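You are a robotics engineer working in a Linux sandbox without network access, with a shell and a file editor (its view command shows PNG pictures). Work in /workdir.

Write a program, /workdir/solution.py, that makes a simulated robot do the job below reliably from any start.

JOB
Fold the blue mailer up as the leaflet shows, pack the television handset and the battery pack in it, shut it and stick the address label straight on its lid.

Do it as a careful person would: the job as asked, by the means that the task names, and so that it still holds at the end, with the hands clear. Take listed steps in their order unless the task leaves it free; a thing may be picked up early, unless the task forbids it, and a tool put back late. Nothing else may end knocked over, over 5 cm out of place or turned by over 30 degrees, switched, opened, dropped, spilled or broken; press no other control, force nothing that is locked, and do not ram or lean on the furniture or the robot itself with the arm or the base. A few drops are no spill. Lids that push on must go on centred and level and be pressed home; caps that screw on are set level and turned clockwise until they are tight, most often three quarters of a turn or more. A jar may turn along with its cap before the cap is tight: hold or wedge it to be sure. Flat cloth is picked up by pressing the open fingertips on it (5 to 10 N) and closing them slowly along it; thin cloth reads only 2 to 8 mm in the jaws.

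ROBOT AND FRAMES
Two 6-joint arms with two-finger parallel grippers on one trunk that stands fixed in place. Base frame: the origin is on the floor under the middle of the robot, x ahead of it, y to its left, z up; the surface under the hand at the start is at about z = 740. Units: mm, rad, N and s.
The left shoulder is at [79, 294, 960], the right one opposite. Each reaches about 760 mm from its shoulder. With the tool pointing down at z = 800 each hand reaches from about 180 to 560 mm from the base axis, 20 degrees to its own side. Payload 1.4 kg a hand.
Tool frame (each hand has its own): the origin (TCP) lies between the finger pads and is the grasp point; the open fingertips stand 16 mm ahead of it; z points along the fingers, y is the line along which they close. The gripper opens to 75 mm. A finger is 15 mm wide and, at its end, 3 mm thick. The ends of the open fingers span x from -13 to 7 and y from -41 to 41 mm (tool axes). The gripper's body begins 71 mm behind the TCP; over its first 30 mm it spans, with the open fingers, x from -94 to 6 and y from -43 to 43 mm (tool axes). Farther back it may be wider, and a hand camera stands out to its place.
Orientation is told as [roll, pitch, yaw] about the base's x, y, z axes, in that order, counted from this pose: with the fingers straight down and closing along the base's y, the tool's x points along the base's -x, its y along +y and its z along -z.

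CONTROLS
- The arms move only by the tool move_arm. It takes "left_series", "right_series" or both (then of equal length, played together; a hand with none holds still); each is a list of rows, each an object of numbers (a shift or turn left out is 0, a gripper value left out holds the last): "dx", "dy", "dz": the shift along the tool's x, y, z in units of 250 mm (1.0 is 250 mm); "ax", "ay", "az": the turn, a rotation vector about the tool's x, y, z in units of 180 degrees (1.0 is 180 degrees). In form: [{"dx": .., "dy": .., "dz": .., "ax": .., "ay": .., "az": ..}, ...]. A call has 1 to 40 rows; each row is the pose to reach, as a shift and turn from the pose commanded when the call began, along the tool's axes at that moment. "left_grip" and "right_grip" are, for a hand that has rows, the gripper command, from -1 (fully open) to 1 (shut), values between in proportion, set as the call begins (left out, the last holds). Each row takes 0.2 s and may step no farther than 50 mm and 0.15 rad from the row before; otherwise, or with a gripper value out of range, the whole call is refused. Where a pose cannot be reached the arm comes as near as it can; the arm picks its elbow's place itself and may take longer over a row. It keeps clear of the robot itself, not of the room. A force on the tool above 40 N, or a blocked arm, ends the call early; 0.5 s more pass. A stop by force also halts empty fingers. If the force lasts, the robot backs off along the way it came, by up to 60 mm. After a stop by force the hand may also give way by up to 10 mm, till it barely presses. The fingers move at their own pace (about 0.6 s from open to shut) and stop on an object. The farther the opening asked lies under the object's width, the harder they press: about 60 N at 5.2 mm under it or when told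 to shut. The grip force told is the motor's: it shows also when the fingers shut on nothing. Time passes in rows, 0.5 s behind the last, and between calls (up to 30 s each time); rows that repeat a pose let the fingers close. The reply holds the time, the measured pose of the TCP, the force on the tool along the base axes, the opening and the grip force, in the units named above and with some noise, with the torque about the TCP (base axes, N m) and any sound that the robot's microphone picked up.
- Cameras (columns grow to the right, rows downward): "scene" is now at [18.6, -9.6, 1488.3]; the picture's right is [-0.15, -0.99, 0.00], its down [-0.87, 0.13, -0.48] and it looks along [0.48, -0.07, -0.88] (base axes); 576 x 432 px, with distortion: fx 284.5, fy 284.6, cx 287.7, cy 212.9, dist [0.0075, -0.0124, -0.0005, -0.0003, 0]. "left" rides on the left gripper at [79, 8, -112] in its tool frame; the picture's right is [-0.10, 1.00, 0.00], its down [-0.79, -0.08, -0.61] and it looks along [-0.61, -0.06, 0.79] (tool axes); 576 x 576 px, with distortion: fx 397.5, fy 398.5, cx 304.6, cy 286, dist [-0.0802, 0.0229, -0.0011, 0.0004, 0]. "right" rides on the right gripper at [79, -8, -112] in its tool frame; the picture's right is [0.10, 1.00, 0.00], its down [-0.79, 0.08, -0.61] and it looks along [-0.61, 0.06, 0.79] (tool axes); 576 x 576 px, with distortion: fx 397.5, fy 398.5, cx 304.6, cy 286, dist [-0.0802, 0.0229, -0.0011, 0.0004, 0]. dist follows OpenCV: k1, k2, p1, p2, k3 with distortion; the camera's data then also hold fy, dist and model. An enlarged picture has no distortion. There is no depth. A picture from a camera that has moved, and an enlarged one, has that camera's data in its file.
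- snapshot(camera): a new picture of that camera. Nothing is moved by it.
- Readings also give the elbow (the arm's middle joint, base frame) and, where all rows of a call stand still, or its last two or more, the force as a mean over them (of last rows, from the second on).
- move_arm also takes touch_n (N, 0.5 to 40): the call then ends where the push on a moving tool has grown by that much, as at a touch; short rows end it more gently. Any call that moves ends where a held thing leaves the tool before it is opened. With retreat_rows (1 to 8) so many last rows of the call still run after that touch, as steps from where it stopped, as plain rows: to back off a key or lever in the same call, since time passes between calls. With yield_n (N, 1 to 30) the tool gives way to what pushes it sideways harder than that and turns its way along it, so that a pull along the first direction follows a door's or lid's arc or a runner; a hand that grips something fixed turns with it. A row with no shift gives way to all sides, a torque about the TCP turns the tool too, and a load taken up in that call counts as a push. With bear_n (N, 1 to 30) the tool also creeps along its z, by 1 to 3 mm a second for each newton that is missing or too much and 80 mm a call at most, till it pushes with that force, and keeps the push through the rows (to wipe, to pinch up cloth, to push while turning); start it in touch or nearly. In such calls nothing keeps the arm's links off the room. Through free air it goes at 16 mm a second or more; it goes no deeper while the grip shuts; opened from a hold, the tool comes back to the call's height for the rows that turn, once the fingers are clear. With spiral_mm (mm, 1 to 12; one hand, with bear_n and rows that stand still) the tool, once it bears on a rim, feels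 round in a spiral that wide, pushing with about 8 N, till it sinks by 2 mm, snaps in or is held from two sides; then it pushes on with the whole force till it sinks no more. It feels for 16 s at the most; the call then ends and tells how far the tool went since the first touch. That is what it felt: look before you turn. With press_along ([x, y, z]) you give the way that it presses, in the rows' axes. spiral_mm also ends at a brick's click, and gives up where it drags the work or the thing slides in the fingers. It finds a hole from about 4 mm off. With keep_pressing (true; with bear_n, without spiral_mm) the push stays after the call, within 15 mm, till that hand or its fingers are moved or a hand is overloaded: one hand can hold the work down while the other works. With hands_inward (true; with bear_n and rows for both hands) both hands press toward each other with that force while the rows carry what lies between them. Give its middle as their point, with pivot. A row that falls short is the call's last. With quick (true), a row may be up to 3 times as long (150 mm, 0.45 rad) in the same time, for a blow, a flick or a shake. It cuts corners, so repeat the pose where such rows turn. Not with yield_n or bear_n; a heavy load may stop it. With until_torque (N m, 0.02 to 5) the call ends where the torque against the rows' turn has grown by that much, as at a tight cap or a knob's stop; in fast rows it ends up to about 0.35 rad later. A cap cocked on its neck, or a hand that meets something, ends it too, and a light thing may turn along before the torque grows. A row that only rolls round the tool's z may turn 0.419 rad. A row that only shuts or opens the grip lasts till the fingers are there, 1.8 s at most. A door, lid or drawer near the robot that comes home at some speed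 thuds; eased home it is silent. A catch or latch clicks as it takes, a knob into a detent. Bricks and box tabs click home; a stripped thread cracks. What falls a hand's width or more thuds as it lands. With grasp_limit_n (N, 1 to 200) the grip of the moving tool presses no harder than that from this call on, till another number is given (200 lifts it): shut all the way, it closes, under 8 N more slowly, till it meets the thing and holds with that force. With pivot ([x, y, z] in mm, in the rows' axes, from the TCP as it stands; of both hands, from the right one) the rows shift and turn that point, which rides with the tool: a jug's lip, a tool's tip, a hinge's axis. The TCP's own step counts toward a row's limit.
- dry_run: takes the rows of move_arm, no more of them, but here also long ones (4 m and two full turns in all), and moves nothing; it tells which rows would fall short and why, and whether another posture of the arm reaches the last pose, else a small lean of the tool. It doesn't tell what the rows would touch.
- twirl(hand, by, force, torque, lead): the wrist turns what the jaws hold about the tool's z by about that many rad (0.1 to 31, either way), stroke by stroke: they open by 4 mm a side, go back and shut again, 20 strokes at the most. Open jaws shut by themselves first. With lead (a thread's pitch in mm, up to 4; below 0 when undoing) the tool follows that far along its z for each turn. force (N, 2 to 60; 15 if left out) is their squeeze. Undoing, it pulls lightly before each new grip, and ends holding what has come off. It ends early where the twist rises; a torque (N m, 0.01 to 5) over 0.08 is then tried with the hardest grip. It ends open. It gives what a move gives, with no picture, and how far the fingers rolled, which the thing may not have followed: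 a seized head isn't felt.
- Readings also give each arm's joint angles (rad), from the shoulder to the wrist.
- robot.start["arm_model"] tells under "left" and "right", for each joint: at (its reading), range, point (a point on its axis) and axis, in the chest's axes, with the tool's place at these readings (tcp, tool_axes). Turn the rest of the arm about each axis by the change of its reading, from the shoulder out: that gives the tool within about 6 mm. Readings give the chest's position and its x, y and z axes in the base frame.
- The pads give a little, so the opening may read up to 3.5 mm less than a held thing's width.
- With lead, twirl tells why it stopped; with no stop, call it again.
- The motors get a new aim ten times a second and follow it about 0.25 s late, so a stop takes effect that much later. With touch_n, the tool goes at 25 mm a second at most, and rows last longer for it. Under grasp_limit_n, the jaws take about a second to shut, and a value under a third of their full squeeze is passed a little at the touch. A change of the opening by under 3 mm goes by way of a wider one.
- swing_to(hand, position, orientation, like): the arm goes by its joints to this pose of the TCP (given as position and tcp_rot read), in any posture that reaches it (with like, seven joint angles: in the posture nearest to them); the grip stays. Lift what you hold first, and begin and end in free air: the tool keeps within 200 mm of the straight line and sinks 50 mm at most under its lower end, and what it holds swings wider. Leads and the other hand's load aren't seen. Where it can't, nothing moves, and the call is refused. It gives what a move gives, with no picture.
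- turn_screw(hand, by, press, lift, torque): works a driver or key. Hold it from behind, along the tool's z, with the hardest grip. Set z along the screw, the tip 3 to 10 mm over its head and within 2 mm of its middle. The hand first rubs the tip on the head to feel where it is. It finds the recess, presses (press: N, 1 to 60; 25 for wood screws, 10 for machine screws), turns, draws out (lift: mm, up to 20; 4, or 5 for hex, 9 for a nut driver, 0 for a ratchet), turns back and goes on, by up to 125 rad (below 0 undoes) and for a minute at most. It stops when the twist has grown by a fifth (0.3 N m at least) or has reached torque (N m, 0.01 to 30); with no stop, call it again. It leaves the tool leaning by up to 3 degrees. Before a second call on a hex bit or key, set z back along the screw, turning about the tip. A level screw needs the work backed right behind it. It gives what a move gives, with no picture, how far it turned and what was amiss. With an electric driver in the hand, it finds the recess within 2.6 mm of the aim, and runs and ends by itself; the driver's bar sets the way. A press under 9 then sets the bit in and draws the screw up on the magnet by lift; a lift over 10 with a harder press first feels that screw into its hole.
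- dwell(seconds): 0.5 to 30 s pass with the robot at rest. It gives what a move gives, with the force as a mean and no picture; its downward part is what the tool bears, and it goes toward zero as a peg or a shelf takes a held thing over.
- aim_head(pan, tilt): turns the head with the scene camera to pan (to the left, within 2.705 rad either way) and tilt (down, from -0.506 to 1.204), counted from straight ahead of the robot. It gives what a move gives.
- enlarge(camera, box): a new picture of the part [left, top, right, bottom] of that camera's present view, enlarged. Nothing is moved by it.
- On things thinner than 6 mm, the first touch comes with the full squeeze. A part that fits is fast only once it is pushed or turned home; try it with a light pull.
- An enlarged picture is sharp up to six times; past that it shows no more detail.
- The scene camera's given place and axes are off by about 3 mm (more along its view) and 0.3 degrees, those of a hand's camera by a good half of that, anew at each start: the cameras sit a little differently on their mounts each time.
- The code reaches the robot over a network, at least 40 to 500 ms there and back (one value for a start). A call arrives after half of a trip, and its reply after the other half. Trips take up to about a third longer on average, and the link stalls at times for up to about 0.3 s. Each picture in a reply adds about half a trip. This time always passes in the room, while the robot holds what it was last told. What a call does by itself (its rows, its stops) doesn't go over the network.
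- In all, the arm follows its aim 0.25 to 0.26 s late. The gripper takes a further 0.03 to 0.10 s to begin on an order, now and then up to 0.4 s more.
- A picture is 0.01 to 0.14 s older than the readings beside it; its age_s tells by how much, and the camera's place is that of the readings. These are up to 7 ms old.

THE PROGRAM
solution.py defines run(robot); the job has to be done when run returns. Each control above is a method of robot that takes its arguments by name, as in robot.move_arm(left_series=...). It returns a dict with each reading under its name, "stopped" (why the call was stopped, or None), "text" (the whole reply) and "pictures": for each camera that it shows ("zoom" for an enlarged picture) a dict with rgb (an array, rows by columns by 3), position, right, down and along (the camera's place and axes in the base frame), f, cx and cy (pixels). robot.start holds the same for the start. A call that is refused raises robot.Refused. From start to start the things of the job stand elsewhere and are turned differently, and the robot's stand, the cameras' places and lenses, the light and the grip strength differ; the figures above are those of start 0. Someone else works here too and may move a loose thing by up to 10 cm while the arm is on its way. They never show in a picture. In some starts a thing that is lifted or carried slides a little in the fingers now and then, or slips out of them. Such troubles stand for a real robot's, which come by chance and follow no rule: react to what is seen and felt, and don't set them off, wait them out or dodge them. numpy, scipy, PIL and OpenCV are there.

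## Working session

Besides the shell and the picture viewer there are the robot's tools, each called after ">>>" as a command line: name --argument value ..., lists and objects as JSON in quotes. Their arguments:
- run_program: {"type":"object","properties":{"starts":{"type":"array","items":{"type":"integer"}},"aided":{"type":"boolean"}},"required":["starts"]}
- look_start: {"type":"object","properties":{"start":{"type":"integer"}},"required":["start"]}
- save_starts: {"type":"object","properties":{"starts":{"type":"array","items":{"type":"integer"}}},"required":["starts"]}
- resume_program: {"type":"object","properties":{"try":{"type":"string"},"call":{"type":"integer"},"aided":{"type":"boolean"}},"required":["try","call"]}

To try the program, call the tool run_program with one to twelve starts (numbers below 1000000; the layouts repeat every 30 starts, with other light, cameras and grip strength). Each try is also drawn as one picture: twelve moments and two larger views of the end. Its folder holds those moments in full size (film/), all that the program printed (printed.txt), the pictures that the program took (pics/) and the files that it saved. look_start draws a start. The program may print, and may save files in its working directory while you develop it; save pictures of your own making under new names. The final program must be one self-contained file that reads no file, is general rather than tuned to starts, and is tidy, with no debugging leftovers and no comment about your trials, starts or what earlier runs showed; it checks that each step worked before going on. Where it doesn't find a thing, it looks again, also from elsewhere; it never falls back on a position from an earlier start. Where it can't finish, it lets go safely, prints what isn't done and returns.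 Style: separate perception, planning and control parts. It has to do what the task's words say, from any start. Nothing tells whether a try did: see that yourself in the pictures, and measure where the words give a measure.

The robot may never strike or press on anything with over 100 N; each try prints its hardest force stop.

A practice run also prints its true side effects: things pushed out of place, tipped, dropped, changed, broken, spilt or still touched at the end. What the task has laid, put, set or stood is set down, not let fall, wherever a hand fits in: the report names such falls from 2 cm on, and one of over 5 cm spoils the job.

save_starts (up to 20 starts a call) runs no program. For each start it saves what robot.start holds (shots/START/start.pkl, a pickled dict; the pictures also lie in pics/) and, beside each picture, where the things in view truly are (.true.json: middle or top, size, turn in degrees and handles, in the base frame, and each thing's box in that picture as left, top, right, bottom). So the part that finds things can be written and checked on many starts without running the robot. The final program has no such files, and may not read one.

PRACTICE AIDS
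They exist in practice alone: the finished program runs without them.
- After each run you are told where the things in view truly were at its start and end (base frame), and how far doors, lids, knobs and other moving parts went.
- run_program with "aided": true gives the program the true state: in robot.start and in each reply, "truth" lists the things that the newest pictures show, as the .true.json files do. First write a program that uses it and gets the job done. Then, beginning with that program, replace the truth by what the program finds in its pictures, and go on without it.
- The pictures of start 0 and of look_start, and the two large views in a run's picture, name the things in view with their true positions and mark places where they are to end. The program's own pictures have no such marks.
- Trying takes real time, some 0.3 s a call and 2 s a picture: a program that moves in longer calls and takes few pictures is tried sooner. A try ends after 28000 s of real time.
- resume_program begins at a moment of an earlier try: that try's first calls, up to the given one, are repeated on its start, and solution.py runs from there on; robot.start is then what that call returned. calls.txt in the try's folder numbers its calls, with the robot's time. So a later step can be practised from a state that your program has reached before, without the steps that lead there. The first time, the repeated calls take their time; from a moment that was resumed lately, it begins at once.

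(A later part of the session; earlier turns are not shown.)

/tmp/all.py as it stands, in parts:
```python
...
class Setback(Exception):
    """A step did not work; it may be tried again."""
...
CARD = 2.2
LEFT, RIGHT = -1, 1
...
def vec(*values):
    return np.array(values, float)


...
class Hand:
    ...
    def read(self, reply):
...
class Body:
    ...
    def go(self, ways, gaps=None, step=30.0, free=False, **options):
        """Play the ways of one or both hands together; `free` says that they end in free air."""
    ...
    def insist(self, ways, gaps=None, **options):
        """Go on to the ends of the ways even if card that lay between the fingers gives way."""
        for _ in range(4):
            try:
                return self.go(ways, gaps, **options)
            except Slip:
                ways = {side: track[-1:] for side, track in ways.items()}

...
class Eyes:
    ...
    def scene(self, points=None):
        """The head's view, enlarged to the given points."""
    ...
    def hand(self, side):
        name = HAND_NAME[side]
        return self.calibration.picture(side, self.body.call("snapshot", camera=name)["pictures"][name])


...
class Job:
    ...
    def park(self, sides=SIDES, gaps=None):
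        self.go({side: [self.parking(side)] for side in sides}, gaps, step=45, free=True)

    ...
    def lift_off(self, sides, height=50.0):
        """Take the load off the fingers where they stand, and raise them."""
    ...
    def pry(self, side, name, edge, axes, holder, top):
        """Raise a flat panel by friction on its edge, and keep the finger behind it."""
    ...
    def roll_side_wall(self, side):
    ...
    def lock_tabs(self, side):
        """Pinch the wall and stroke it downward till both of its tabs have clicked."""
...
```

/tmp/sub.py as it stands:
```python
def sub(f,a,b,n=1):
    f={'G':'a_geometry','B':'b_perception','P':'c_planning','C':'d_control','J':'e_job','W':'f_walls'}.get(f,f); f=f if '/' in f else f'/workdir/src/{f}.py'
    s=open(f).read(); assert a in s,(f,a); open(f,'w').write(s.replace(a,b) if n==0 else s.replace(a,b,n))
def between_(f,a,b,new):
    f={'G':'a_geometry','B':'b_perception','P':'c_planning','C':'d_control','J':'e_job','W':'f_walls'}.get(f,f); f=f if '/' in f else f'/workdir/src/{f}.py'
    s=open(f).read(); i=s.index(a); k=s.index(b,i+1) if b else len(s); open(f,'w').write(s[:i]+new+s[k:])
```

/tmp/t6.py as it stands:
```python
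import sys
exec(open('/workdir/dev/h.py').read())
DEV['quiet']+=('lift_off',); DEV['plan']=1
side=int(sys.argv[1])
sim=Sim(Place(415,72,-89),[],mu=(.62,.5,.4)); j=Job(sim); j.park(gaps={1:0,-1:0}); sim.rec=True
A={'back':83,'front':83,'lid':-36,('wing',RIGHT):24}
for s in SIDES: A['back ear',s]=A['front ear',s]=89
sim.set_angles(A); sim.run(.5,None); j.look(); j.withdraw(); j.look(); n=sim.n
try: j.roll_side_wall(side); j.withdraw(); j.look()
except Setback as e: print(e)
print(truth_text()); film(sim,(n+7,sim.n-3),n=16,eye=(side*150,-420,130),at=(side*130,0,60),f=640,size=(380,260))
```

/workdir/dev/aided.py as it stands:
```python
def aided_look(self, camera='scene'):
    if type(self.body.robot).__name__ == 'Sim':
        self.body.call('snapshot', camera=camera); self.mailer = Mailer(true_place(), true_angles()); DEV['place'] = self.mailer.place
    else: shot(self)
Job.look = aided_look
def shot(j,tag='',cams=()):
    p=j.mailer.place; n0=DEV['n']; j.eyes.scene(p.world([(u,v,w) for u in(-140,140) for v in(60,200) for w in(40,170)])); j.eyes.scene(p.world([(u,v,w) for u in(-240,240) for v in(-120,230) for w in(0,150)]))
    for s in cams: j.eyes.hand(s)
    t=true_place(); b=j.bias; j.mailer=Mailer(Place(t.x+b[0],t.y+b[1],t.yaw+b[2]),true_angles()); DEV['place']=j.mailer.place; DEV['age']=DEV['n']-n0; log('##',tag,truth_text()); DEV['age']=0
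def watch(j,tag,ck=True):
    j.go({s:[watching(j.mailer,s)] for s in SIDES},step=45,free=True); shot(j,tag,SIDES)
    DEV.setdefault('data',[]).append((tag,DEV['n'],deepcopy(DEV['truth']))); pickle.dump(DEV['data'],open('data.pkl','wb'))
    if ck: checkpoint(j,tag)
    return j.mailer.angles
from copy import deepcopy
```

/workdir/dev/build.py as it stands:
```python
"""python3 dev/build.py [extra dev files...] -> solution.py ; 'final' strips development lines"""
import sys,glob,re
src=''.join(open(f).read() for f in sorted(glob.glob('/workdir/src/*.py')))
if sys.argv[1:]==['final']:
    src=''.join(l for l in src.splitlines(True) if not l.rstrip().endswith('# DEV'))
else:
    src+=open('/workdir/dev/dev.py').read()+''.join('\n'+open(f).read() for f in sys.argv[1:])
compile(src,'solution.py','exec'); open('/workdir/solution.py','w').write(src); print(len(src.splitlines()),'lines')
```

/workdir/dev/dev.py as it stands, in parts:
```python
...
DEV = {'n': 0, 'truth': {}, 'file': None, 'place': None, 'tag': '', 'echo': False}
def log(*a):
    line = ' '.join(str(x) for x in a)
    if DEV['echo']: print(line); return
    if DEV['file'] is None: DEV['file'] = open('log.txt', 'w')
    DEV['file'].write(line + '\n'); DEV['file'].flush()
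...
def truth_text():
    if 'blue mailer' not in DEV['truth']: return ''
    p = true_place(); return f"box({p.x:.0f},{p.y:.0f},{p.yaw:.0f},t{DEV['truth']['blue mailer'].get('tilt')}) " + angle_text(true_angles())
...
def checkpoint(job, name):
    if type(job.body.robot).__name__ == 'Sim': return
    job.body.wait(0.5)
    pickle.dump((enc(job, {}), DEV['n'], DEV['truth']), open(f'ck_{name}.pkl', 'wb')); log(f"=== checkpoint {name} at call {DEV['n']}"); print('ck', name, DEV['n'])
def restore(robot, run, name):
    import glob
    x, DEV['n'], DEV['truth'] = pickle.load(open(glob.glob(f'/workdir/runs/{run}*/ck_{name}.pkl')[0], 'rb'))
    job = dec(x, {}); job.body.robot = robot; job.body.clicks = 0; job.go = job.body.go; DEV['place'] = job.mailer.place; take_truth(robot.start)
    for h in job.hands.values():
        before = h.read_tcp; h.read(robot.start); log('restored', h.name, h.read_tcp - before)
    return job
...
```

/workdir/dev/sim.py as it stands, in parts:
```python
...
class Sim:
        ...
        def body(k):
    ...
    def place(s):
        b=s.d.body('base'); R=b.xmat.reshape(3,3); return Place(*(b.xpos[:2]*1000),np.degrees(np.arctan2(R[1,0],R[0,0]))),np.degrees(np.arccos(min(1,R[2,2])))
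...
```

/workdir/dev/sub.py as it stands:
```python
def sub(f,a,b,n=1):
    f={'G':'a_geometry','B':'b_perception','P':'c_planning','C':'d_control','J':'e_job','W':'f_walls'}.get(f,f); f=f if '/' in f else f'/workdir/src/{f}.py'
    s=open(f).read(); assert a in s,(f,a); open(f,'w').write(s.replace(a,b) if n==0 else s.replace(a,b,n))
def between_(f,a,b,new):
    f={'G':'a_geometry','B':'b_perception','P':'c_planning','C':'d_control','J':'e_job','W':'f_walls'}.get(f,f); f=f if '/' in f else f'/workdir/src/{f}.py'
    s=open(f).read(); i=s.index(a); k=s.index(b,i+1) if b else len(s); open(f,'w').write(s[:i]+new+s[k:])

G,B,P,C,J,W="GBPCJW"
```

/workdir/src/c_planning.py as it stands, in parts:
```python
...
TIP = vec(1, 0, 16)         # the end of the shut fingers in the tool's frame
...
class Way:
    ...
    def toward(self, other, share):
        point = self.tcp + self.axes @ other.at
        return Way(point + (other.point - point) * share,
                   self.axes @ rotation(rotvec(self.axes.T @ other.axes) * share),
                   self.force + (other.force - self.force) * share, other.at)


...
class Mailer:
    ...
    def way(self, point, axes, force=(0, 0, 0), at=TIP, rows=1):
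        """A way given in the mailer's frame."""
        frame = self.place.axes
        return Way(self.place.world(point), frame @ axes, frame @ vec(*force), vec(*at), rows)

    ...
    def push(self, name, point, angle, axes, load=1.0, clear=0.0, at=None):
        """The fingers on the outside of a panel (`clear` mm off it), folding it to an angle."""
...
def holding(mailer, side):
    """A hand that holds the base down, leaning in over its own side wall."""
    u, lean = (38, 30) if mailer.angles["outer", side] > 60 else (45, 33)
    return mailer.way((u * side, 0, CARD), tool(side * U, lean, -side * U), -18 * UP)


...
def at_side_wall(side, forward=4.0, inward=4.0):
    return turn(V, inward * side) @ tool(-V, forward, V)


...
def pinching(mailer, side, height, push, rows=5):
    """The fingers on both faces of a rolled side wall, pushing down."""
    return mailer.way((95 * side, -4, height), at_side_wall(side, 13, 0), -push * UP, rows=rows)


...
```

>>> resume_program --try "067_start19" --call 243 --aided true

```text
start 19: the program ran to its end; ended at 681 s after 45 calls; force stops 0; side effects: none; picture: runs/068_start19/film.png
truly, at the start (base frame, mm): blue mailer middle [344.0, -33.0, 741.0], turned -100.0 degrees; television handset middle [586.0, 404.0, 749.0], turned -23.0 degrees; blue mailer inside top [348.0, -34.0, 743.0], turned -100.0 degrees; battery pack middle [577.0, 236.0, 748.0], turned 178.0 degrees; address label middle [426.0, -299.0, 815.0], turned -80.0 degrees; blue mailer right outer wall middle [321.0, -160.0, 741.0], turned to -0.0 degrees (shut 90.0, open 0.0); blue mailer right front ear middle [241.0, -135.0, 741.0], turned to -0.0 degrees (shut 90.0, open 0.0); blue mailer right wall top middle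 [315.0, -193.0, 741.0], turned to 0.0 degrees (shut 90.0, open 0.0); blue mailer front wall middle [261.0, -18.0, 741.0], turned to -0.0 degrees (shut 90.0, open 0.0); blue mailer right back ear middle [405.0, -165.0, 741.0], turned to 0.0 degrees (shut 90.0, open 0.0); blue mailer right inner wall middle [310.0, -226.0, 741.0], turned to 0.0 degrees (shut 90.0, open 0.0); blue mailer back wall middle [427.0, -48.0, 741.0], turned to -0.0 degrees (shut 90.0, open 0.0); blue mailer left front ear middle [283.0, 98.0, 741.0], turned to -0.0 degrees (shut 90.0, open 0.0); blue mailer left inner wall middle [379.0, 160.0, 741.0], turned to 0.0 degrees (shut 90.0, open 0.0); blue mailer left wall top middle [373.0, 127.0, 741.0], turned to 0.0 degrees (shut 90.0, open 0.0); blue mailer left outer wall middle [367.0, 94.0, 741.0], turned to -0.0 degrees (shut 90.0, open 0.0)
truly, at the end (base frame, mm): blue mailer middle [414.0, 73.0, 741.0], turned -86.0 degrees; television handset middle [586.0, 404.0, 749.0], turned -23.0 degrees; blue mailer inside top [418.0, 73.0, 743.0], turned -86.0 degrees; battery pack middle [577.0, 236.0, 748.0], turned 178.0 degrees; address label middle [426.0, -299.0, 815.0], turned -80.0 degrees; blue mailer right wall top middle [421.0, -22.0, 803.0], turned to 83.9 degrees (shut 90.0, open 0.0); blue mailer right inner wall middle [421.0, -18.0, 773.0], turned to 95.4 degrees (shut 90.0, open 0.0); blue mailer right outer wall middle [421.0, -26.0, 772.0], turned to 89.5 degrees (shut 90.0, open 0.0); blue mailer right front ear middle [389.0, -25.0, 773.0], turned to 89.4 degrees (shut 90.0, open 0.0); blue mailer right back ear middle [455.0, -20.0, 773.0], turned to 89.4 degrees (shut 90.0, open 0.0); blue mailer front wall middle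 [357.0, 68.0, 772.0], turned to 85.1 degrees (shut 90.0, open 0.0); blue mailer back wall middle [471.0, 77.0, 772.0], turned to 83.3 degrees (shut 90.0, open 0.0); blue mailer left front ear middle [374.0, 165.0, 773.0], turned to 89.4 degrees (shut 90.0, open 0.0); blue mailer right lid wing middle [514.0, -27.0, 846.0], turned to 24.6 degrees (shut 90.0, open 0.0); blue mailer left back ear middle [440.0, 173.0, 773.0], turned to 82.1 degrees (shut 90.0, open 0.0); blue mailer lid middle [512.0, 80.0, 839.0], turned to -38.7 degrees (shut 90.0, open 0.0)
truly, parts that move: blue mailer right outer wall turns from 90 (shut) to 0 (open) degrees: -0 at the start, -0 to 89.7 on the way, 89.5 at the end; blue mailer right front ear turns from 90 (shut) to 0 (open) degrees: -0 at the start, -0 to 89.6 on the way, 89.4 at the end; blue mailer right wall top turns from 90 (shut) to 0 (open) degrees: 0 at the start, 0 to 91 on the way, 83.9 at the end; blue mailer front wall turns from 90 (shut) to 0 (open) degrees: -0 at the start, -0 to 85.1 on the way, 85.1 at the end; blue mailer right back ear turns from 90 (shut) to 0 (open) degrees: 0 at the start, 0 to 90 on the way, 89.4 at the end; blue mailer right inner wall turns from 90 (shut) to 0 (open) degrees: 0 at the start, 0 to 106.6 on the way, 95.4 at the end; blue mailer back wall turns from 90 (shut) to 0 (open) degrees: -0 at the start, -0 to 84 on the way, 83.3 at the end; blue mailer left front ear turns from 90 (shut) to 0 (open) degrees: -0 at the start, -0.6 to 150.3 on the way, 89.4 at the end
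ck ears 260
EXC Setback("a side wall's tabs did not click home")
```

```bash
cd /workdir; cut -c1-240 runs/068*/log.txt
```

```text
restored right [ 0.3 -0.1 -0.5]
restored left [ 0.1  0.2 -0.4]
   NEAR {'arms': (4, 20, '4[-118,0,-165]>4[-118,0,-165]')}
   NEAR {'arms': (1, 1, '5[-88,-47,-76]>5[-96,16,-75]')}
## ears box(413,72,-85,t0) F=85? B=83? L=-39? Rfe=89 Rbe=89 Rw=24 Ro=90 Rt=84 Ri=95 Lfe=90 Lbe=87
=== checkpoint ears at call 260
[264] pry<roll_side_wall t=622 |r[38 -5  1] P[ -4.5  -0.1 -18.7] g0 plan[38  0  2][ -5   0 -20] |l[-225   -3   -4] P[ 8.5  0.4 -2.1] g0 plan[-227    0    0][10  0 -4] box(413,72,-85,t0) F=84 B=83 Rfe=89 Rbe=89 Ro=90 Rt=84 Ri=95 Lfe=90
[265] pry<roll_side_wall t=628 |r[40 -5  0] P[ -1.4  -0.2 -18.6] g0 plan[38  0  2][ -2   0 -20] |l[-192   -3   63] P[ 2.4  0.4 -1.2] g0 plan[-197    0   65][ 3  0 -2] box(414,72,-85,t0) Lo=8 Lt=31 Li=24
[266] roll_side_wall<run t=631 |l[-134    1  108] P[ 0.1  0.2 -0.4] g0 plan[-142    1  108][2 0 0] Li=7
[267] insist<roll_side_wall t=635 |l[-69  -2  55] P[-0.3 -0.3  0.6] g62 plan[-72   0  59][ 2  0 -2] Lo=4 Lt=10
[268] insist<roll_side_wall t=636 |l[-74  -5  45] P[-0.2 -0.1  0.2] g52 plan[-74   0  51][ 1  0 -3]
[269] insist<roll_side_wall t=638 |l[-80  -4  34] P[-0.2 -0.2  0.7] g46 plan[-77   0  39][ 0  0 -2]
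[270] insist<roll_side_wall t=640 |l[-86  -3  23] P[ 0.1  0.1 -0.5] g34 plan[-83   0  27][ 0  0 -2]
[271] insist<roll_side_wall t=641 |l[-94  -6  18] P[ 0.  -0.1  1.4] g20 plan[-90   0  25][ 0  0 -2] Lbe=88
[272] insist<lock_tabs t=643 |l[-98  -9  19] P[ 0.1 -0.1  0.8] g10 plan[-95  -4  24][ 0  0 -2]
[273] insist<lock_tabs t=645 |l[-97  -9  18] P[-0.4 -0.3 -0.7] g2 plan[-95  -4  24][ 0  0 -4] Lfe=89
[274] insist<lock_tabs t=649 |l[-97 -10  15] P[  0.7   1.8 -21.6] g2 plan[-95  -4   5][  0   0 -14] F=85 Lbe=87
[275] insist<lock_tabs t=651 |l[-97  -8  17] P[ 0.7  1.8 -7.3] g2 plan[-95  -4   7][0 0 0]
[276] insist<lock_tabs t=652 |l[-96  -9  18] P[ 0.7  2.  -7.9] g21 plan[-95  -4   7][0 0 0] Lbe=85
[277] insist<lock_tabs t=654 |l[-97  -7  19] P[-0.3 -0.2  0.6] g10 plan[-95  -4  24][ 0  0 -2] Lbe=86
[278] insist<lock_tabs t=656 |l[-97  -8  20] P[-0.2 -0.1 -1.9] g2 plan[-95  -4  24][ 0  0 -4] F=84 Lbe=87
[279] insist<lock_tabs t=660 |l[-97  -9  16] P[  0.9   1.9 -22.5] g2 plan[-95  -4   5][  0   0 -14] box(414,73,-86,t0) F=85 Lfe=90 Lbe=88
[280] insist<lock_tabs t=662 |l[-96  -7  19] P[ 0.9  2.  -8.4] g2 plan[-95  -4   7][0 0 0] Lfe=89
[281] insist<lock_tabs t=664 |l[-96  -8  19] P[ 0.9  2.2 -9. ] g22 plan[-95  -4   7][0 0 0] Lbe=86
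[282] insist<lock_tabs t=666 |l[-96  -7  21] P[-0.1  0.1 -0.6] g10 plan[-95  -4  24][ 0  0 -2]
[283] insist<lock_tabs t=668 |l[-97  -7  21] P[-0.1  0.1 -2.6] g2 plan[-95  -4  24][ 0  0 -4]
[284] insist<lock_tabs t=672 |l[-99 -12  13] P[  0.7   1.6 -26.9] g2 plan[-95  -4   5][  0   0 -20] Lfe=90
[285] insist<lock_tabs t=674 |l[-97  -7  19] P[ 1.   2.2 -9.2] g2 plan[-95  -4   7][0 0 0] Lbe=85
[286] insist<lock_tabs t=676 |l[-96  -7  20] P[ 1.   2.3 -9.6] g22 plan[-95  -4   7][0 0 0] Lfe=89 Lbe=82
Traceback (most recent call last):
  File "solution.py", line 1514, in run
    try: f(robot)
         ~^^^^^^^
  File "solution.py", line 1599, in run
    j.roll_side_wall(LEFT)
    ~~~~~~~~~~~~~~~~^^^^^^
  File "solution.py", line 1450, in roll_side_wall
    raise Setback("a side wall's tabs did not click home")
<run_path>.Setback: a side wall's tabs did not click home

real time 232
```

```bash
cd /workdir; cut -c1-220 runs/065*/log.txt | head -16; cut -c1-200 runs/064*/log.txt | head -40; python3 /tmp/t6.py -1 2>&1 | cut -c1-250 | head -30
```

```text
restored right [0.  0.4 0. ]
restored left [-0.5  0.4  0. ]
[212] pry<roll_side_wall t=500 |r[219  -2  -2] P[-7.9  0.5 -3.6] g0 plan[227   0   0][-10   0  -4] |l[-45  -6   0] P[  4.4  -0.2 -18.2] g0 plan[-45   0   2][  5   0 -20] box(414,72,-86,t0) F=83 B=83 Rfe=90 Rbe=88 Lbe=87
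[213] pry<roll_side_wall t=506 |r[190  -1  65] P[-2.2  0.5 -2.6] g0 plan[197   0  65][-3  0 -2] |l[-47  -7  -1] P[  1.4  -0.1 -18.6] g0 plan[-45   0   2][  2   0 -20] Ro=11 Rt=33 Ri=15
[214] roll_side_wall<run t=509 |r[137   0 107] P[-0.9  0.2 -0.1] g0 plan[142   1 108][-2  0  0] Ro=45 Rt=35 Ri=13
[215] roll_side_wall<run t=513 |r[70 -2 60] P[-1.6  0.4 -1.8] g63 plan[72  0 59][-2  0 -2] Rfe=95 Rbe=94 Ro=91 Rt=67 Ri=12
[216] roll_side_wall<run t=514 |r[72 -2 51] P[-0.8  0.4 -4.1] g53 plan[74  0 51][-1  0 -3] Rfe=94 Rt=83 Ri=16
[217] roll_side_wall<run t=516 |r[75 -1 42] P[ 0.1  0.4 -3.3] g46 plan[77  0 39][ 0  0 -2] Rfe=93 Rbe=93 Ro=90 Rt=88 Ri=32
[218] roll_side_wall<run t=518 |r[80  0 28] P[ 0.1  0.6 -2.7] g34 plan[83  0 27][ 0  0 -2] F=84 B=84 Rfe=89 Rbe=89 Ro=89 Rt=91 Ri=53
[219] run<run t=520 |r[87  1 24] P[ 0.7 -0.1 -1.3] g20 plan[90  0 26][ 0  0 -2] Rt=92 Ri=72
=== checkpoint g20 at call 220
[221] run<run t=522 |r[89  1 26] P[ 0.5  0.7 -4.2] g17 plan[93  0 24][ 0  0 -3] |l[-45  -4   3] P[  2.1   0.2 -21.5] g0 plan[-45   0   2][  2   0 -20]
      > stopped in row 3 (right hand): the held thing left the tool; the commanded pose is now the measured one F=83 B=83 Rt=72 Ri=97
Traceback (most recent call last):
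  File "solution.py", line 1483, in run
    try: f(robot)
restored right [0.  0.4 0. ]
restored left [-0.5  0.4  0. ]
[212] pry<roll_side_wall t=500 |r[219  -2  -2] P[-7.8  0.4 -3.6] g0 plan[227   0   0][-10   0  -4] |l[-46  -5   0] P[  4.6  -0.2 -18.2] g0 plan[-45   0   2][  5   0 -20] box(414,72,-86,t0) F=83 B=83 R
[213] pry<roll_side_wall t=506 |r[193  -1  62] P[-2.4  0.1 -1.1] g0 plan[197   0  65][-3  0 -2] |l[-48  -6  -1] P[  1.5  -0.2 -18.3] g0 plan[-45   0   2][  2   0 -20] Ro=10 Rt=32 Ri=15
[214] roll_side_wall<run t=509 |r[138  -1 107] P[-1.   0.3 -0.1] g0 plan[142   1 108][-2  0  0] Ro=45 Rt=34 Ri=14
[215] roll_side_wall<run t=511 |r[122   0  87] P[-1.2  0.1 -1.6] g62 plan[125   0  84][-2  0 -1] Ro=79 Rt=29 Ri=9
[216] roll_side_wall<run t=512 |r[100  -1  62] P[-0.9  0.4 -4.1] g63 plan[100   0  59][ 0  0 -2] Rbe=90 Ro=90 Rt=48 Ri=14
[217] roll_side_wall<run t=514 |r[70 -2 59] P[-1.8  0.4 -2.1] g62 plan[72  0 59][-2  0 -2] Rfe=94 Rbe=94 Ro=91 Rt=68 Ri=12
## 62 box(414,72,-86,t0) F=83 B=83 L=-37? Rfe=94 Rbe=94 Rw=25 Ro=91 Rt=68 Ri=12 Lbe=87
[219] roll_side_wall<run t=516 |r[72 -1 51] P[-0.7  0.1 -3.4] g52 plan[74  0 51][-1  0 -3] Rfe=93 Rbe=93 Rt=84 Ri=16
[220] roll_side_wall<run t=518 |r[75 -1 41] P[ 0.1  0.4 -3.6] g46 plan[77  0 39][ 0  0 -2] F=84 Rfe=92 Rbe=92 Ro=90 Rt=88 Ri=33
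[221] roll_side_wall<run t=519 |r[79  1 29] P[ 0.1  0.6 -3.3] g34 plan[83  0 27][ 0  0 -2] B=84 Rfe=90 Rbe=90 Ro=89 Rt=90 Ri=53
## 34 box(414,72,-86,t0) F=84 B=84 L=-37? Rfe=90 Rbe=90 Rw=25? Ro=89 Rt=90 Ri=53 Lbe=87
[223] roll_side_wall<run t=522 |r[87  3 25] P[ 0.3 -0.  -1.3] g20 plan[90  0 21][0 0 0] Rbe=89 Rt=89 Ri=76
## 20 box(414,72,-86,t0) F=84 B=84 L=-37? Rfe=90 Rbe=89 Rw=25? Ro=89 Rt=88 Ri=76 Lbe=87
[225] roll_side_wall<run t=524 |r[92  4 25] P[ 0.1  0.2 -1.5] g9 plan[96  0 21][0 0 0] F=83 Rbe=90 Ro=90 Rt=69 Ri=112
## 5 box(414,72,-86,t0) F=83 B=84 L=-37? Rfe=90 Rbe=90 Rw=25? Ro=90 Rt=69 Ri=112 Lbe=87
[227] roll_side_wall<run t=526 |r[90  4 25] P[ 0.3  0.3 -1.6] g30 plan[96  0 21][0 0 0] Rfe=89 Rbe=89 Ro=89 Ri=94
[228] lift_off<roll_side_wall t=529 |r[ 90   5 124] P[0.2 0.1 0.1] g30 plan[ 90   4 125][0 0 0] B=83 Rbe=88 Rt=51 Ri=60
[229] lift_off<roll_side_wall t=531 |l[-49  -6  80] P[ 0.  -0.3 -0.3] g0 plan[-48  -6  79][0 0 0] Ro=51
## right box(414,72,-86,t0) F=83? B=83? L=-37? Rfe=89 Rbe=88? Rw=25 Ro=51 Rt=51 Ri=60 Lbe=87?
=== checkpoint right at call 235
real time 126
[1] park<<module> t=2 |r[ 250 -331  245] P[ 0.   0.2 -0. ] g-0 plan[ 250 -330  245][0 0 0] |l[250 330 245] P[0.  0.  0.2] g-0 plan[250 330 245][0 0 0] box(415,72,-89,t0)
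[2] aided_look<<module> F=83 B=80 L=-38 Rfe=89 Rbe=89 Rw=24 Lfe=89 Lbe=89
[3] withdraw<<module> t=5 |r[229 -41 128] P[1.  0.2 0.7] g-0 plan[230 -40 130][0 0 0] |l[-230  -41  127] P[-0.4  0.2  0.4] g-0 plan[-230  -40  130][0 0 0] B=79
[4] aided_look<<module>
[8] pry<roll_side_wall t=18 |l[-228    1    1] P[ 9.6 -0.2 -4.1] g-0 plan[-227    0    0][ 9  0 -4]    L.f-0>table:19,innerL:10 R.f+0>base0:7 R.f-0>base0:6
[9] pry<roll_side_wall t=24 |r[42  0  6] P[ -1.9   0.2 -20.3] g-0 plan[45  0  2][ -2   0 -20] |l[-179    2   65] P[ 0.  -0.1 -1.6] g-0 plan[-197    0   65][ 3  0 -2] Li=6   L.f-0>innerL:10 R.f+0>base0:13 R.f-0>base0:13
[10] pry<roll_side_wall t=25 |l[-236   -1   19] P[-0.2  0.   0.4] g-0 plan[-236    0   19][0 0 0]    R.f+0>base0:13 R.f-0>base0:12
[12] pry<roll_side_wall t=31 |l[-229    1    1] P[ 9.6 -0.1 -3.9] g-0 plan[-227    0    0][ 9  0 -4]    L.f-0>table:13,innerL:11 R.f+0>base0:13 R.f-0>base0:12
[13] pry<roll_side_wall t=36 |r[40  1  6] P[ -1.5   0.2 -20. ] g-0 plan[45  0  2][ -2   0 -20] |l[-189    2   65] P[ 1.9 -0.2 -2.3] g-0 plan[-197    0   65][ 3  0 -2] Lo=13 Lt=15 Li=43   L.f-0>table:3,innerL:10 R.f+0>base0:13 R.f-0>base0:12
[14] roll_side_wall<<module> t=39 |l[-137    5  112] P[ 1.1 -0.3 -1.1] g-0 plan[-142    1  108][2 0 0] Lo=52 Lt=10 Li=34   L.f-0>innerL:2 R.f+0>base0:13 R.f-0>base0:12
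[15] insist<roll_side_wall t=43 |l[-71   4  62] P[ 1.4 -0.3 -1.1] g62 plan[-72   0  59][ 2  0 -2] Lfe=92 Lbe=91 Lo=91 Lt=43 Li=39   L.f+0>outerL:3 L.f-0>innerL:3 R.f+0>base0:13 R.f-0>base0:12
[16] insist<roll_side_wall t=44 |l[-72   3  54] P[ 1.  -0.2 -3. ] g52 plan[-74   0  51][ 1  0 -3] B=78 Lfe=96 Lbe=93 Lo=92 Lt=54 Li=47   L.f+0>outerL:3 L.f-0>innerL:3 R.f+0>base0:13 R.f-0>base0:11
[17] insist<roll_side_wall t=46 |l[-75   3  43] P[ 0.3  0.2 -3.6] g46 plan[-77   0  39][ 0  0 -2] B=79 Lfe=92 Lbe=91 Lo=91 Lt=71 Li=48   L.f+0>outerL:3 L.f-0>innerL:3 R.f+0>base0:14 R.f-0>base0:12
[18] insist<roll_side_wall t=47 |l[-82   3  31] P[ 0.4  0.2 -3.8] g34 plan[-83   0  27][ 0  0 -2] Lfe=90 Lbe=89 Lo=90 Lt=90 Li=53   L.f+0>outerL:4 L.f+1>outerL:1 L.f+2>outerL:1 L.f-0>innerL:3 R.f+0>base0:14 R.f-0>base0:11
[19] insist<roll_side_wall t=49 |r[39  1  6] P[ -1.1   0.1 -19.6] g-0 plan[45  0  2][ -2   0 -20] |l[-89   3  26] P[-0.  -0.2 -2.4] g20 plan[-90   0  25][ 0  0 -2] box(416,72,-89,t0) B=81 Lt=92 Li=71   L.f+0>outerL:2 L.f+1>outerL:2 L.f+2>outerL:2 L.f
[20] insist<lock_tabs t=50 |l[-94   3  27] P[-0.  -0.7 -2.5] g11 plan[-95  -4  24][ 0  0 -2] B=79 Lfe=89 Lt=79 Li=97   L.f+0>outerL:20 L.f+1>outerL:10 L.f+2>outerL:2 L.f-0>innerL:33 R.f+0>base0:13 R.f-0>base0:11
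[21] insist<lock_tabs t=52 |l[-95   3  27] P[ 0.1 -0.8 -4.3] g8 plan[-95  -4  24][ 0  0 -4] Lo=89 Li=102   L.f+0>outerL:11 L.f+1>outerL:7 L.f+2>outerL:8 L.f-0>innerL:15 L.f-1>innerL:4 L.f-2>innerL:4 R.f+0>base0:13 R.f-0>base0:10
[22] insist<lock_tabs t=56 |l[-95   4  15] P[  0.7   0.7 -19. ] g8 plan[-95  -4   5][  0   0 -14]    L.f+0>outerL:2 L.f+1>outerL:10 L.f+2>outerL:11 L.f-0>innerL:4 L.f-1>innerL:7 L.f-2>innerL:9 R.f+0>base0:13 R.f-0>base0:11
[23] insist<lock_tabs t=58 Lbe=88 Lt=78 Li=103   L.f+1>outerL:8 L.f+2>outerL:11 L.f-0>innerL:2 L.f-1>innerL:6 L.f-2>innerL:9 R.f+0>base0:13 R.f-0>base0:10
[24] insist<lock_tabs t=59 |l[-90   3  14] P[-0.5  0.  -3.4] g22 plan[-95  -4   7][0 0 0] Lfe=88 Lo=88 Lt=75 Li=92   L.f+0>outerL:7 L.f+1>outerL:23 L.f+2>outerL:34 L.f-0>innerL:10 L.f-1>innerL:23 L.f-2>innerL:33 R.f+0>base0:14 R.f-0>base0:11
[25] insist<lock_tabs t=60 |l[-95  -1  23] P[-0.2 -0.6 -1. ] g11 plan[-95  -4  24][ 0  0 -2] Lbe=89 Lo=89 Lt=78 Li=100   L.f+1>outerL:1 L.f+2>outerL:2 L.f-0>innerL:3 R.f+0>base0:14 R.f-0>base0:11
[26] insist<lock_tabs t=62 |l[-96  -1  23] P[-0.  -0.4 -3.4] g8 plan[-95  -4  24][ 0  0 -4] B=78 Lfe=89 Lbe=88 Lt=74 Li=107   L.f+0>outerL:0 L.f+1>outerL:9 L.f+2>outerL:9 L.f-0>innerL:4 L.f-1>innerL:6 L.f-2>innerL:6 R.f+0>base0:13 R.f-0>base0:10
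[27] insist<lock_tabs t=66 |l[-96   1  14] P[  0.6   0.8 -18.8] g8 plan[-95  -4   5][  0   0 -14] B=79 Lbe=89 Lt=79 Li=102   L.f+1>outerL:9 L.f+2>outerL:12 L.f-0>innerL:3 L.f-1>innerL:7 L.f-2>innerL:9 R.f+0>base0:13 R.f-0>base0:10
[28] insist<lock_tabs t=68 |r[37  2  6] P[ -0.8  -0.  -19.3] g-0 plan[45  0  2][ -2   0 -20] B=78 Lfe=88 Lbe=88 Lt=77 Li=104   L.f+1>outerL:7 L.f+2>outerL:13 L.f-0>innerL:2 L.f-1>innerL:6 L.f-2>innerL:9 L.f-3>innerL:9 R.f+0>base0:13 R.f-0>base0:10
[29] insist<lock_tabs t=69 |l[-92   1  13] P[-0.4  0.3 -3.2] g22 plan[-95  -4   7][0 0 0] Lo=88 Lt=74 Li=95   L.f+0>outerL:5 L.f+1>outerL:23 L.f+2>outerL:35 L.f-0>innerL:7 L.f-1>innerL:13 L.f-2>innerL:20 L.f-3>innerL:22 R.f+0>base0:14 R.f-0>base0:10
[30] insist<lock_tabs t=70 |l[-95  -2  23] P[-0.2 -0.4 -1.1] g11 plan[-95  -4  24][ 0  0 -2] B=79 Lbe=89 Lo=89 Lt=76 Li=102   L.f+1>outerL:1 L.f+2>outerL:2 L.f-0>innerL:2 R.f+0>base0:14 R.f-0>base0:10
[31] insist<lock_tabs t=72 |l[-96  -2  23] P[-0.  -0.2 -3.6] g8 plan[-95  -4  24][ 0  0 -4] B=78 Lfe=89 Lt=67 Li=114   L.f+0>outerL:3 L.f+1>outerL:12 L.f+2>outerL:12 L.f-0>innerL:5 L.f-1>innerL:9 L.f-2>innerL:9 R.f+0>base0:14 R.f-0>base0:10
[32] insist<lock_tabs t=76 |l[-96  -1  15] P[  0.7   1.1 -25.6] g8 plan[-95  -4   5][  0   0 -20] B=79 Lo=90 Lt=79 Li=102   L.f+0>outerL:3 L.f+1>outerL:13 L.f+2>outerL:15 L.f-0>innerL:5 L.f-1>innerL:10 L.f-2>innerL:13 R.f+0>base0:13 R.f-0>base0:9
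[33] insist<lock_tabs t=78 B=78 Lo=89 Lt=76 Li=105   L.f+0>outerL:1 L.f+1>outerL:11 L.f+2>outerL:15 L.f-0>innerL:3 L.f-1>innerL:9 L.f-2>innerL:14 L.f-3>innerL:5 R.f+0>base0:13 R.f-0>base0:9
[34] insist<lock_tabs t=79 |l[-92   0  14] P[-0.3  0.4 -3.7] g22 plan[-95  -4   7][0 0 0] box(417,72,-89,t0) Lfe=88 Lbe=88 Lo=88 Lt=72 Li=96   L.f+0>outerL:8 L.f+1>outerL:26 L.f+2>outerL:30 L.f-0>innerL:9 L.f-1>innerL:19 L.f-2>innerL:32 L.f-3>innerL:
```

```bash
cd /workdir; cat > /tmp/e.py <<'E'
exec(open('/workdir/dev/sub.py').read())
between_(P,"def rolling(mailer","def pinching",'''# The opening, and for each way the inner fingertip's u and w, the hand's lean and the push's u and w.
ROLL = ((0, ((186, 54, -4, -4, -2), (170, 50, -4, -2.5, -1))),
        (0, ((157, 59, 0, -2, -1), (136, 72, 4, -2, -1))),
        (62, ((111, 80, 10, -1, -1), (90, 83, 20, -1, -2), (69, 79, 25, -1, -2), (46, 70, 25, -2, -2))),
        (52, ((50, 55, 10, -1, -3),)), (46, ((55, 40, 3, 0, -2),)), (34, ((66, 28, 0, 0, -2),)),
        (20, ((80, 25, 0, 0, -2),)))


def rolling(mailer, side):
    """Openings and ways with which the fingers raise a side wall and, astride it, tuck it in."""
    return [(gap, [mailer.way((side * u, 0, w), at_side_wall(side, np.interp(u, (111, 186), (13, 4)), lean),
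                              (side * out, 0, up), TIP + vec(0, side * (gap / 2 + 1), 0), 3)
                   for u, w, lean, out, up in ways]) for gap, ways in ROLL]


''')
between_(W,"    def roll_side_wall","    def lock_tabs",'''    def roll_side_wall(self, side):
        mailer = self.mailer
        self.pry(side, ("inner", side), vec(side * 224.5, 0), at_side_wall(side, 4, -4),
                 holding(mailer, -side), 54)
        (_, first), *strokes = rolling(mailer, side)
        self.go({side: first}, step=10)
        if self.hands[side].push() @ mailer.place.axes @ U * side > -1:
            raise Setback("a side wall slipped off the finger")
        for gap, ways in strokes:
            DEV["chunk"] = DEV.get("roll chunk", 40)  # DEV
            self.body.insist({side: ways}, {side: gap}, step=10)
        locked = self.lock_tabs(side)
        self.lift_off([side], 100)
        self.lift_off([-side], 80)
        if not locked:
            raise Setback("a side wall's tabs did not click home")

''')
between_(W,"    def lock_tabs",None,'''    def lock_tabs(self, side):
        """Pinch the wall and stroke it downward till both of its tabs have clicked."""
        mailer, move, clicks = self.mailer, self.body.insist, self.body.clicks
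        for grip in (15, 15, 21):
            move({side: [pinching(mailer, side, 24, 2, 3)]}, {side: 10.5})
            move({side: [pinching(mailer, side, 24, 4, 6)]}, {side: 0}, grasp_limit_n=grip)
            rolled = self.hands[side].gap > 2.5 * CARD
            if rolled:
                move({side: [pinching(mailer, side, height, grip - 1) for height in (20, 12, 5)]})
                move({side: [pinching(mailer, side, 7, 0, 3)]})
            move({}, {side: 22}, grasp_limit_n=200)
            if self.body.clicks >= clicks + 2 or not rolled:
                break
        return self.body.clicks >= clicks + 2
''')
E
python3 /tmp/e.py; sed -i 's/^side=int(sys.argv\[1\])/side=int(sys.argv[1]); DEV["roll chunk"]=3; Job.lock_tabs=lambda s,side:(s.go({},{side:22}),True)[1]/' /tmp/t6.py; python3 /tmp/t6.py -1 2>&1 | cut -c1-210 | tail -n +8| head -24
```

```text
[12] pry<roll_side_wall t=30 |l[-229    1    1] P[ 9.7 -0.1 -4. ] g-0 plan[-227    0    0][ 9  0 -4]    L.f-0>table:12,innerL:10 R.f+0>base0:13 R.f-0>base0:12
[13] pry<roll_side_wall t=36 |r[40  1  6] P[ -1.9   0.2 -20. ] g-0 plan[45  0  2][ -2   0 -20] |l[-192    2   60] P[ 2.3 -0.1 -2.8] g-0 plan[-203    0   59][ 4  0 -3] Lo=9 Lt=15 Li=43   L.f-0>table:3,innerL:10 
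[14] roll_side_wall<<module> t=38 |l[-166    4   55] P[ 1.6 -0.1 -3.1] g-0 plan[-171    0   50][ 2  0 -1] Lo=3 Lt=22 Li=71   L.f-0>innerL:3 R.f+0>base0:13 R.f-0>base0:12
[15] insist<roll_side_wall t=39 |l[-157    4   62] P[ 2.  -0.4 -2.1] g-0 plan[-158    0   59][ 2  0 -1] Lo=11   L.f-0>innerL:2,innerLtab1:1 R.f+0>base0:13 R.f-0>base0:12
[16] insist<roll_side_wall t=40 |l[-136    5   75] P[ 2.1 -0.3 -2.1] g-0 plan[-137    0   72][ 2  0 -1] Lo=27 Li=72   L.f-0>innerL:3 R.f+0>base0:13 R.f-0>base0:12
[17] insist<roll_side_wall t=41 Li=73   L.f-0>innerL:2 R.f+0>base0:13 R.f-0>base0:11
[18] insist<roll_side_wall t=43 |l[-145    5   78] P[ 2.1 -0.2 -2.5] g62 plan[-143    0   74][ 1  0 -1] Lo=42 Lt=21   L.f-0>innerL:2 R.f+0>base0:13 R.f-0>base0:11
[19] insist<roll_side_wall t=44 |l[-123    5   73] P[ 1.7 -0.5 -2. ] g62 plan[-120    0   72][ 1  0 -2] Lo=55 Lt=22 Li=75   L.f-0>innerL:2 R.f+0>base0:13 R.f-0>base0:11
[20] insist<roll_side_wall t=45 |l[-99   4  68] P[ 1.1 -0.4 -1.7] g62 plan[-98   0  65][ 1  0 -2] Lo=70 Lt=21   L.f-0>innerL:2 R.f+0>base0:13 R.f-0>base0:11
[21] insist<roll_side_wall t=46 |r[38  1  6] P[ -1.6   0.1 -19.7] g-0 plan[45  0  2][ -2   0 -20] |l[-73   2  60] P[ 1.2 -0.3 -1.3] g62 plan[-75   0  56][ 2  0 -2] Lo=89 Lt=18 Li=71   L.f+0>outerL:3 L.f-0>inner
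[22] insist<roll_side_wall t=47 Lo=90 Li=70   L.f+0>outerL:2 L.f-0>innerL:2 R.f+0>base0:13 R.f-0>base0:11
[23] insist<roll_side_wall t=49 |l[-73   2  53] P[ 0.5 -0.1 -2.9] g52 plan[-77   0  50][ 1  0 -3] Lfe=93 Lbe=92 Lo=91 Lt=23 Li=81   L.f+0>outerL:2 L.f-0>innerL:3 R.f+0>base0:13 R.f-0>base0:11
[24] insist<roll_side_wall t=50 Lfe=90 Lbe=90 Lt=22 Li=82   L.f+0>outerL:1 L.f-0>innerL:3 R.f+0>base0:13 R.f-0>base0:11
[25] insist<roll_side_wall t=51 |l[-76   3  43] P[ 0.   0.2 -3.5] g46 plan[-79   0  39][ 0  0 -2] Lfe=91 Lbe=91 Lt=33 Li=89   L.f+0>outerL:2 L.f-0>innerL:3 R.f+0>base0:14 R.f-0>base0:12
[26] insist<roll_side_wall t=52 Lfe=90 Lbe=89 Lo=89 Lt=32 Li=90   L.f+0>outerL:1 L.f-0>innerL:3 R.f+0>base0:13 R.f-0>base0:11
[27] insist<roll_side_wall t=53 |l[-82   3  32] P[ 0.3  0.3 -3.9] g34 plan[-84   0  28][ 0  0 -2] box(416,72,-89,t0) Lbe=90 Lo=90 Lt=41 Li=102   L.f+0>outerL:2 L.f+1>outerL:2 L.f+2>outerL:7 L.f-0>innerL:3 R.f+0
[28] insist<roll_side_wall t=54 Lfe=89 Lbe=89 Lt=40 Li=103   L.f+0>outerL:1 L.f+1>outerL:3 L.f+2>outerL:7 L.f-0>innerL:3 R.f+0>base0:13 R.f-0>base0:11
[29] insist<roll_side_wall t=55 |l[-90   4  32] P[ 0.5  0.4 -5.5] g20 plan[-91   0  25][ 0  0 -2] B=78 Lbe=88 Lo=88 Li=119   L.f+0>outerL:5 L.f+1>outerL:27 L.f+2>outerL:43 L.f-0>innerL:4 R.f+0>base0:14 R.f-0>ba
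[30] insist<roll_side_wall t=56 Lt=39 Li=121   L.f+0>outerL:2 L.f+1>outerL:21 L.f+2>outerL:31 L.f-0>innerL:5 R.f+0>base0:14 R.f-0>base0:11
[31] roll_side_wall<<module> t=57 |r[37  2  6] P[ -1.2   0.  -19.2] g-0 plan[45  0  2][ -2   0 -20] |l[-90   5  29] P[-0.  -0.2 -3.7] g22 plan[-91   0  25][ 0  0 -2] B=79 Lbe=89 Lo=89 Lt=40 Li=120   L.f+1>outer
   NEAR {'arms': (7, 6, '4[-118,0,-165]>2[-173,-79,-72]')}
[34] withdraw<<module> t=66 |r[232 -38 133] P[-1.7 -0.3 -1.4] g-0 plan[230 -40 130][0 0 0] |l[-232  -39  131] P[ 1.1 -0.3 -1. ] g22 plan[-230  -40  130][0 0 0] Lo=49 Lt=17 Li=65
[35] aided_look<<module>
box(416,72,-89,t0) F=83 B=79 L=-38 Rfe=89 Rbe=89 Rw=24 Lfe=89 Lbe=89 Lo=49 Lt=17 Li=65
```

```bash
cd /workdir; cat > /tmp/e.py <<'E'
exec(open('/workdir/dev/sub.py').read())
between_(P,"ROLL = (","        (52, ",'''ROLL = ((0, ((185, 66, -4, -3, 0), (168, 71, -4, -2, -0.5), (161, 56, -4, -2, -1.5))),
        (0, ((154, 61, 0, -2, -1), (136, 74, 4, -2, -1))),
        (62, ((111, 82, 10, -1, -1), (90, 83, 20, -1, -2), (69, 78, 25, -1, -2), (46, 69, 25, -2, -2))),
''')
E
python3 /tmp/e.py; cat > dev/r8.py <<'E'
@guarded
def run(robot):
    DEV['quiet']=('scene','hand','park','checkpoint','bear','watch','calibrate','reach','twist','lift_off'); DEV['plan']=1
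    j=restore(robot,'068','ears'); m=j.mailer
    j.roll_side_wall(LEFT)
    watch(j,'walls'); j.park(); shot(j); j.eyes.scene()
E
python3 dev/build.py dev/aided.py dev/r8.py
```

```text
1598 lines
```

>>> resume_program --try "068_start19" --call 260 --aided true

```text
start 19: the program ran to its end; ended at 653 s after 17 calls; force stops 0; side effects: none; picture: runs/069_start19/film.png
truly, at the start (base frame, mm): blue mailer middle [344.0, -33.0, 741.0], turned -100.0 degrees; television handset middle [586.0, 404.0, 749.0], turned -23.0 degrees; blue mailer inside top [348.0, -34.0, 743.0], turned -100.0 degrees; battery pack middle [577.0, 236.0, 748.0], turned 178.0 degrees; address label middle [426.0, -299.0, 815.0], turned -80.0 degrees; blue mailer right outer wall middle [321.0, -160.0, 741.0], turned to -0.0 degrees (shut 90.0, open 0.0); blue mailer right front ear middle [241.0, -135.0, 741.0], turned to -0.0 degrees (shut 90.0, open 0.0); blue mailer right wall top middle [315.0, -193.0, 741.0], turned to 0.0 degrees (shut 90.0, open 0.0); blue mailer front wall middle [261.0, -18.0, 741.0], turned to -0.0 degrees (shut 90.0, open 0.0); blue mailer right back ear middle [405.0, -165.0, 741.0], turned to 0.0 degrees (shut 90.0, open 0.0); blue mailer right inner wall middle [310.0, -226.0, 741.0], turned to 0.0 degrees (shut 90.0, open 0.0); blue mailer back wall middle [427.0, -48.0, 741.0], turned to -0.0 degrees (shut 90.0, open 0.0); blue mailer left front ear middle [283.0, 98.0, 741.0], turned to -0.0 degrees (shut 90.0, open 0.0); blue mailer left inner wall middle [379.0, 160.0, 741.0], turned to 0.0 degrees (shut 90.0, open 0.0); blue mailer left wall top middle [373.0, 127.0, 741.0], turned to 0.0 degrees (shut 90.0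, open 0.0); blue mailer left outer wall middle [367.0, 94.0, 741.0], turned to -0.0 degrees (shut 90.0, open 0.0)
truly, at the end (base frame, mm): blue mailer middle [414.0, 72.0, 741.0], turned -85.0 degrees; television handset middle [586.0, 404.0, 749.0], turned -23.0 degrees; blue mailer inside top [418.0, 72.0, 743.0], turned -85.0 degrees; battery pack middle [577.0, 236.0, 748.0], turned 178.0 degrees; address label middle [426.0, -299.0, 815.0], turned -80.0 degrees; blue mailer right wall top middle [421.0, -23.0, 803.0], turned to 83.9 degrees (shut 90.0, open 0.0); blue mailer right inner wall middle [421.0, -19.0, 773.0], turned to 95.4 degrees (shut 90.0, open 0.0); blue mailer right outer wall middle [422.0, -26.0, 772.0], turned to 89.5 degrees (shut 90.0, open 0.0); blue mailer right front ear middle [388.0, -25.0, 773.0], turned to 89.4 degrees (shut 90.0, open 0.0); blue mailer right back ear middle [455.0, -20.0, 773.0], turned to 89.4 degrees (shut 90.0, open 0.0); blue mailer front wall middle [357.0, 68.0, 772.0], turned to 84.2 degrees (shut 90.0, open 0.0); blue mailer back wall middle [471.0, 77.0, 772.0], turned to 83.3 degrees (shut 90.0, open 0.0); blue mailer left front ear middle [373.0, 164.0, 773.0], turned to 89.2 degrees (shut 90.0, open 0.0); blue mailer left back ear middle [439.0, 171.0, 773.0], turned to 86.6 degrees (shut 90.0, open 0.0); blue mailer right lid wing middle [514.0, -27.0, 846.0], turned to 24.6 degrees (shut 90.0, open 0.0); blue mailer lid middle [512.0, 80.0, 839.0], turned to -38.7 degrees (shut 90.0, open 0.0)
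truly, parts that move: blue mailer right outer wall turns from 90 (shut) to 0 (open) degrees: -0 at the start, -0 to 89.5 on the way, 89.5 at the end; blue mailer right front ear turns from 90 (shut) to 0 (open) degrees: -0 at the start, -0 to 89.4 on the way, 89.4 at the end; blue mailer right wall top turns from 90 (shut) to 0 (open) degrees: 0 at the start, 0 to 84 on the way, 83.9 at the end; blue mailer front wall turns from 90 (shut) to 0 (open) degrees: -0 at the start, -0 to 84.5 on the way, 84.2 at the end; blue mailer right back ear turns from 90 (shut) to 0 (open) degrees: 0 at the start, 0 to 89.4 on the way, 89.4 at the end; blue mailer right inner wall turns from 90 (shut) to 0 (open) degrees: 0 at the start, 0 to 95.4 on the way, 95.4 at the end; blue mailer back wall turns from 90 (shut) to 0 (open) degrees: -0 at the start, -0 to 83.3 on the way, 83.3 at the end; blue mailer left front ear turns from 90 (shut) to 0 (open) degrees: -0 at the start, -0.6 to 150.3 on the way, 89.2 at the end
EXC Setback("a side wall's tabs did not click home")
```

```bash
cd /workdir; cut -c1-240 runs/069*/log.txt
```

```text
restored right [0.5 0.7 1.2]
restored left [ 0.6  0.  -0.4]
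[264] pry<roll_side_wall t=622 |r[38 -5  0] P[ -4.7  -0.  -18.7] g0 plan[38  0  2][ -5   0 -20] |l[-224   -3   -4] P[ 8.6  0.3 -2. ] g0 plan[-227    0    0][10  0 -4] box(414,72,-85,t0) F=84 B=83 Rfe=89 Rbe=89 Ro=90 Rt=84 Ri=95 Lfe=90
[265] pry<roll_side_wall t=628 |r[39 -5  0] P[ -1.8  -0.2 -18.5] g0 plan[38  0  2][ -2   0 -20] |l[-197   -2   57] P[ 3.1  0.2 -1.3] g0 plan[-203    0   59][ 4  0 -3] Lo=5 Lt=27 Li=26
[266] roll_side_wall<run t=630 |l[-159   -2   56] P[ 1.5  0.3 -1.5] g0 plan[-162    0   56][ 2  0 -2] Lt=70
[267] insist<roll_side_wall t=633 |l[-130   -3   72] P[0.3 0.1 1.1] g0 plan[-137    0   74][ 2  0 -1] Li=10
[268] insist<roll_side_wall t=636 |l[-72  -3  52] P[-0.3 -0.4  0.4] g61 plan[-75   0  55][ 2  0 -2] Lt=37
[269] insist<roll_side_wall t=638 |l[-78  -5  43] P[-0.1 -0.2 -0.2] g52 plan[-77   0  50][ 1  0 -3]
[270] insist<roll_side_wall t=639 |l[-82  -3  34] P[-0.1 -0.1 -0.5] g46 plan[-79   0  39][ 0  0 -2]
[271] insist<roll_side_wall t=641 |l[-87  -5  24] P[ 0.   0.2 -0.1] g34 plan[-84   0  28][ 0  0 -2]
[272] insist<roll_side_wall t=643 |l[-95  -5  19] P[ 0.  -0.2  1.3] g19 plan[-91   0  25][ 0  0 -2] Lbe=88
[273] insist<lock_tabs t=644 |l[-98  -8  19] P[0.3 0.2 0.1] g11 plan[-95  -4  24][ 0  0 -2]
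[274] insist<lock_tabs t=646 |l[-96  -9  19] P[-0.3 -0.3 -0.8] g3 plan[-95  -4  24][ 0  0 -4] Lfe=89
[275] insist<lock_tabs t=648 |l[-97  -9  19] P[-0.3 -0.4 -0.8] g22 plan[-95  -4  24][ 0  0 -4] Lbe=87
Traceback (most recent call last):
  File "solution.py", line 1515, in run
    try: f(robot)
         ~^^^^^^^
  File "solution.py", line 1597, in run
    j.roll_side_wall(LEFT)
    ~~~~~~~~~~~~~~~~^^^^^^
  File "solution.py", line 1449, in roll_side_wall
    raise Setback("a side wall's tabs did not click home")
<run_path>.Setback: a side wall's tabs did not click home

real time 74
```

```bash
cd /workdir; cat > dev/r8.py <<'E'
@guarded
def run(robot):
    DEV['quiet']=('scene','hand','park','checkpoint','bear','watch','calibrate','reach','twist','lift_off'); DEV['plan']=1
    j=restore(robot,'068','ears'); m=j.mailer; side=LEFT
    j.pry(side, ("inner", side), vec(side * 224.5, 0), at_side_wall(side, 4, -4), holding(m, -side), 54)
    checkpoint(j,'pried')
    R=rolling(m,side); W=R[0][1]+R[1][1]
    W=W[:4]+[W[3].toward(W[4],.5)]+W[4:]
    for w in W:
        j.go({side:[w]},step=10); j.eyes.hand(side); log('     ',truth_text()[-40:])
E
python3 dev/build.py dev/aided.py dev/r8.py
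```

```text
1602 lines
```

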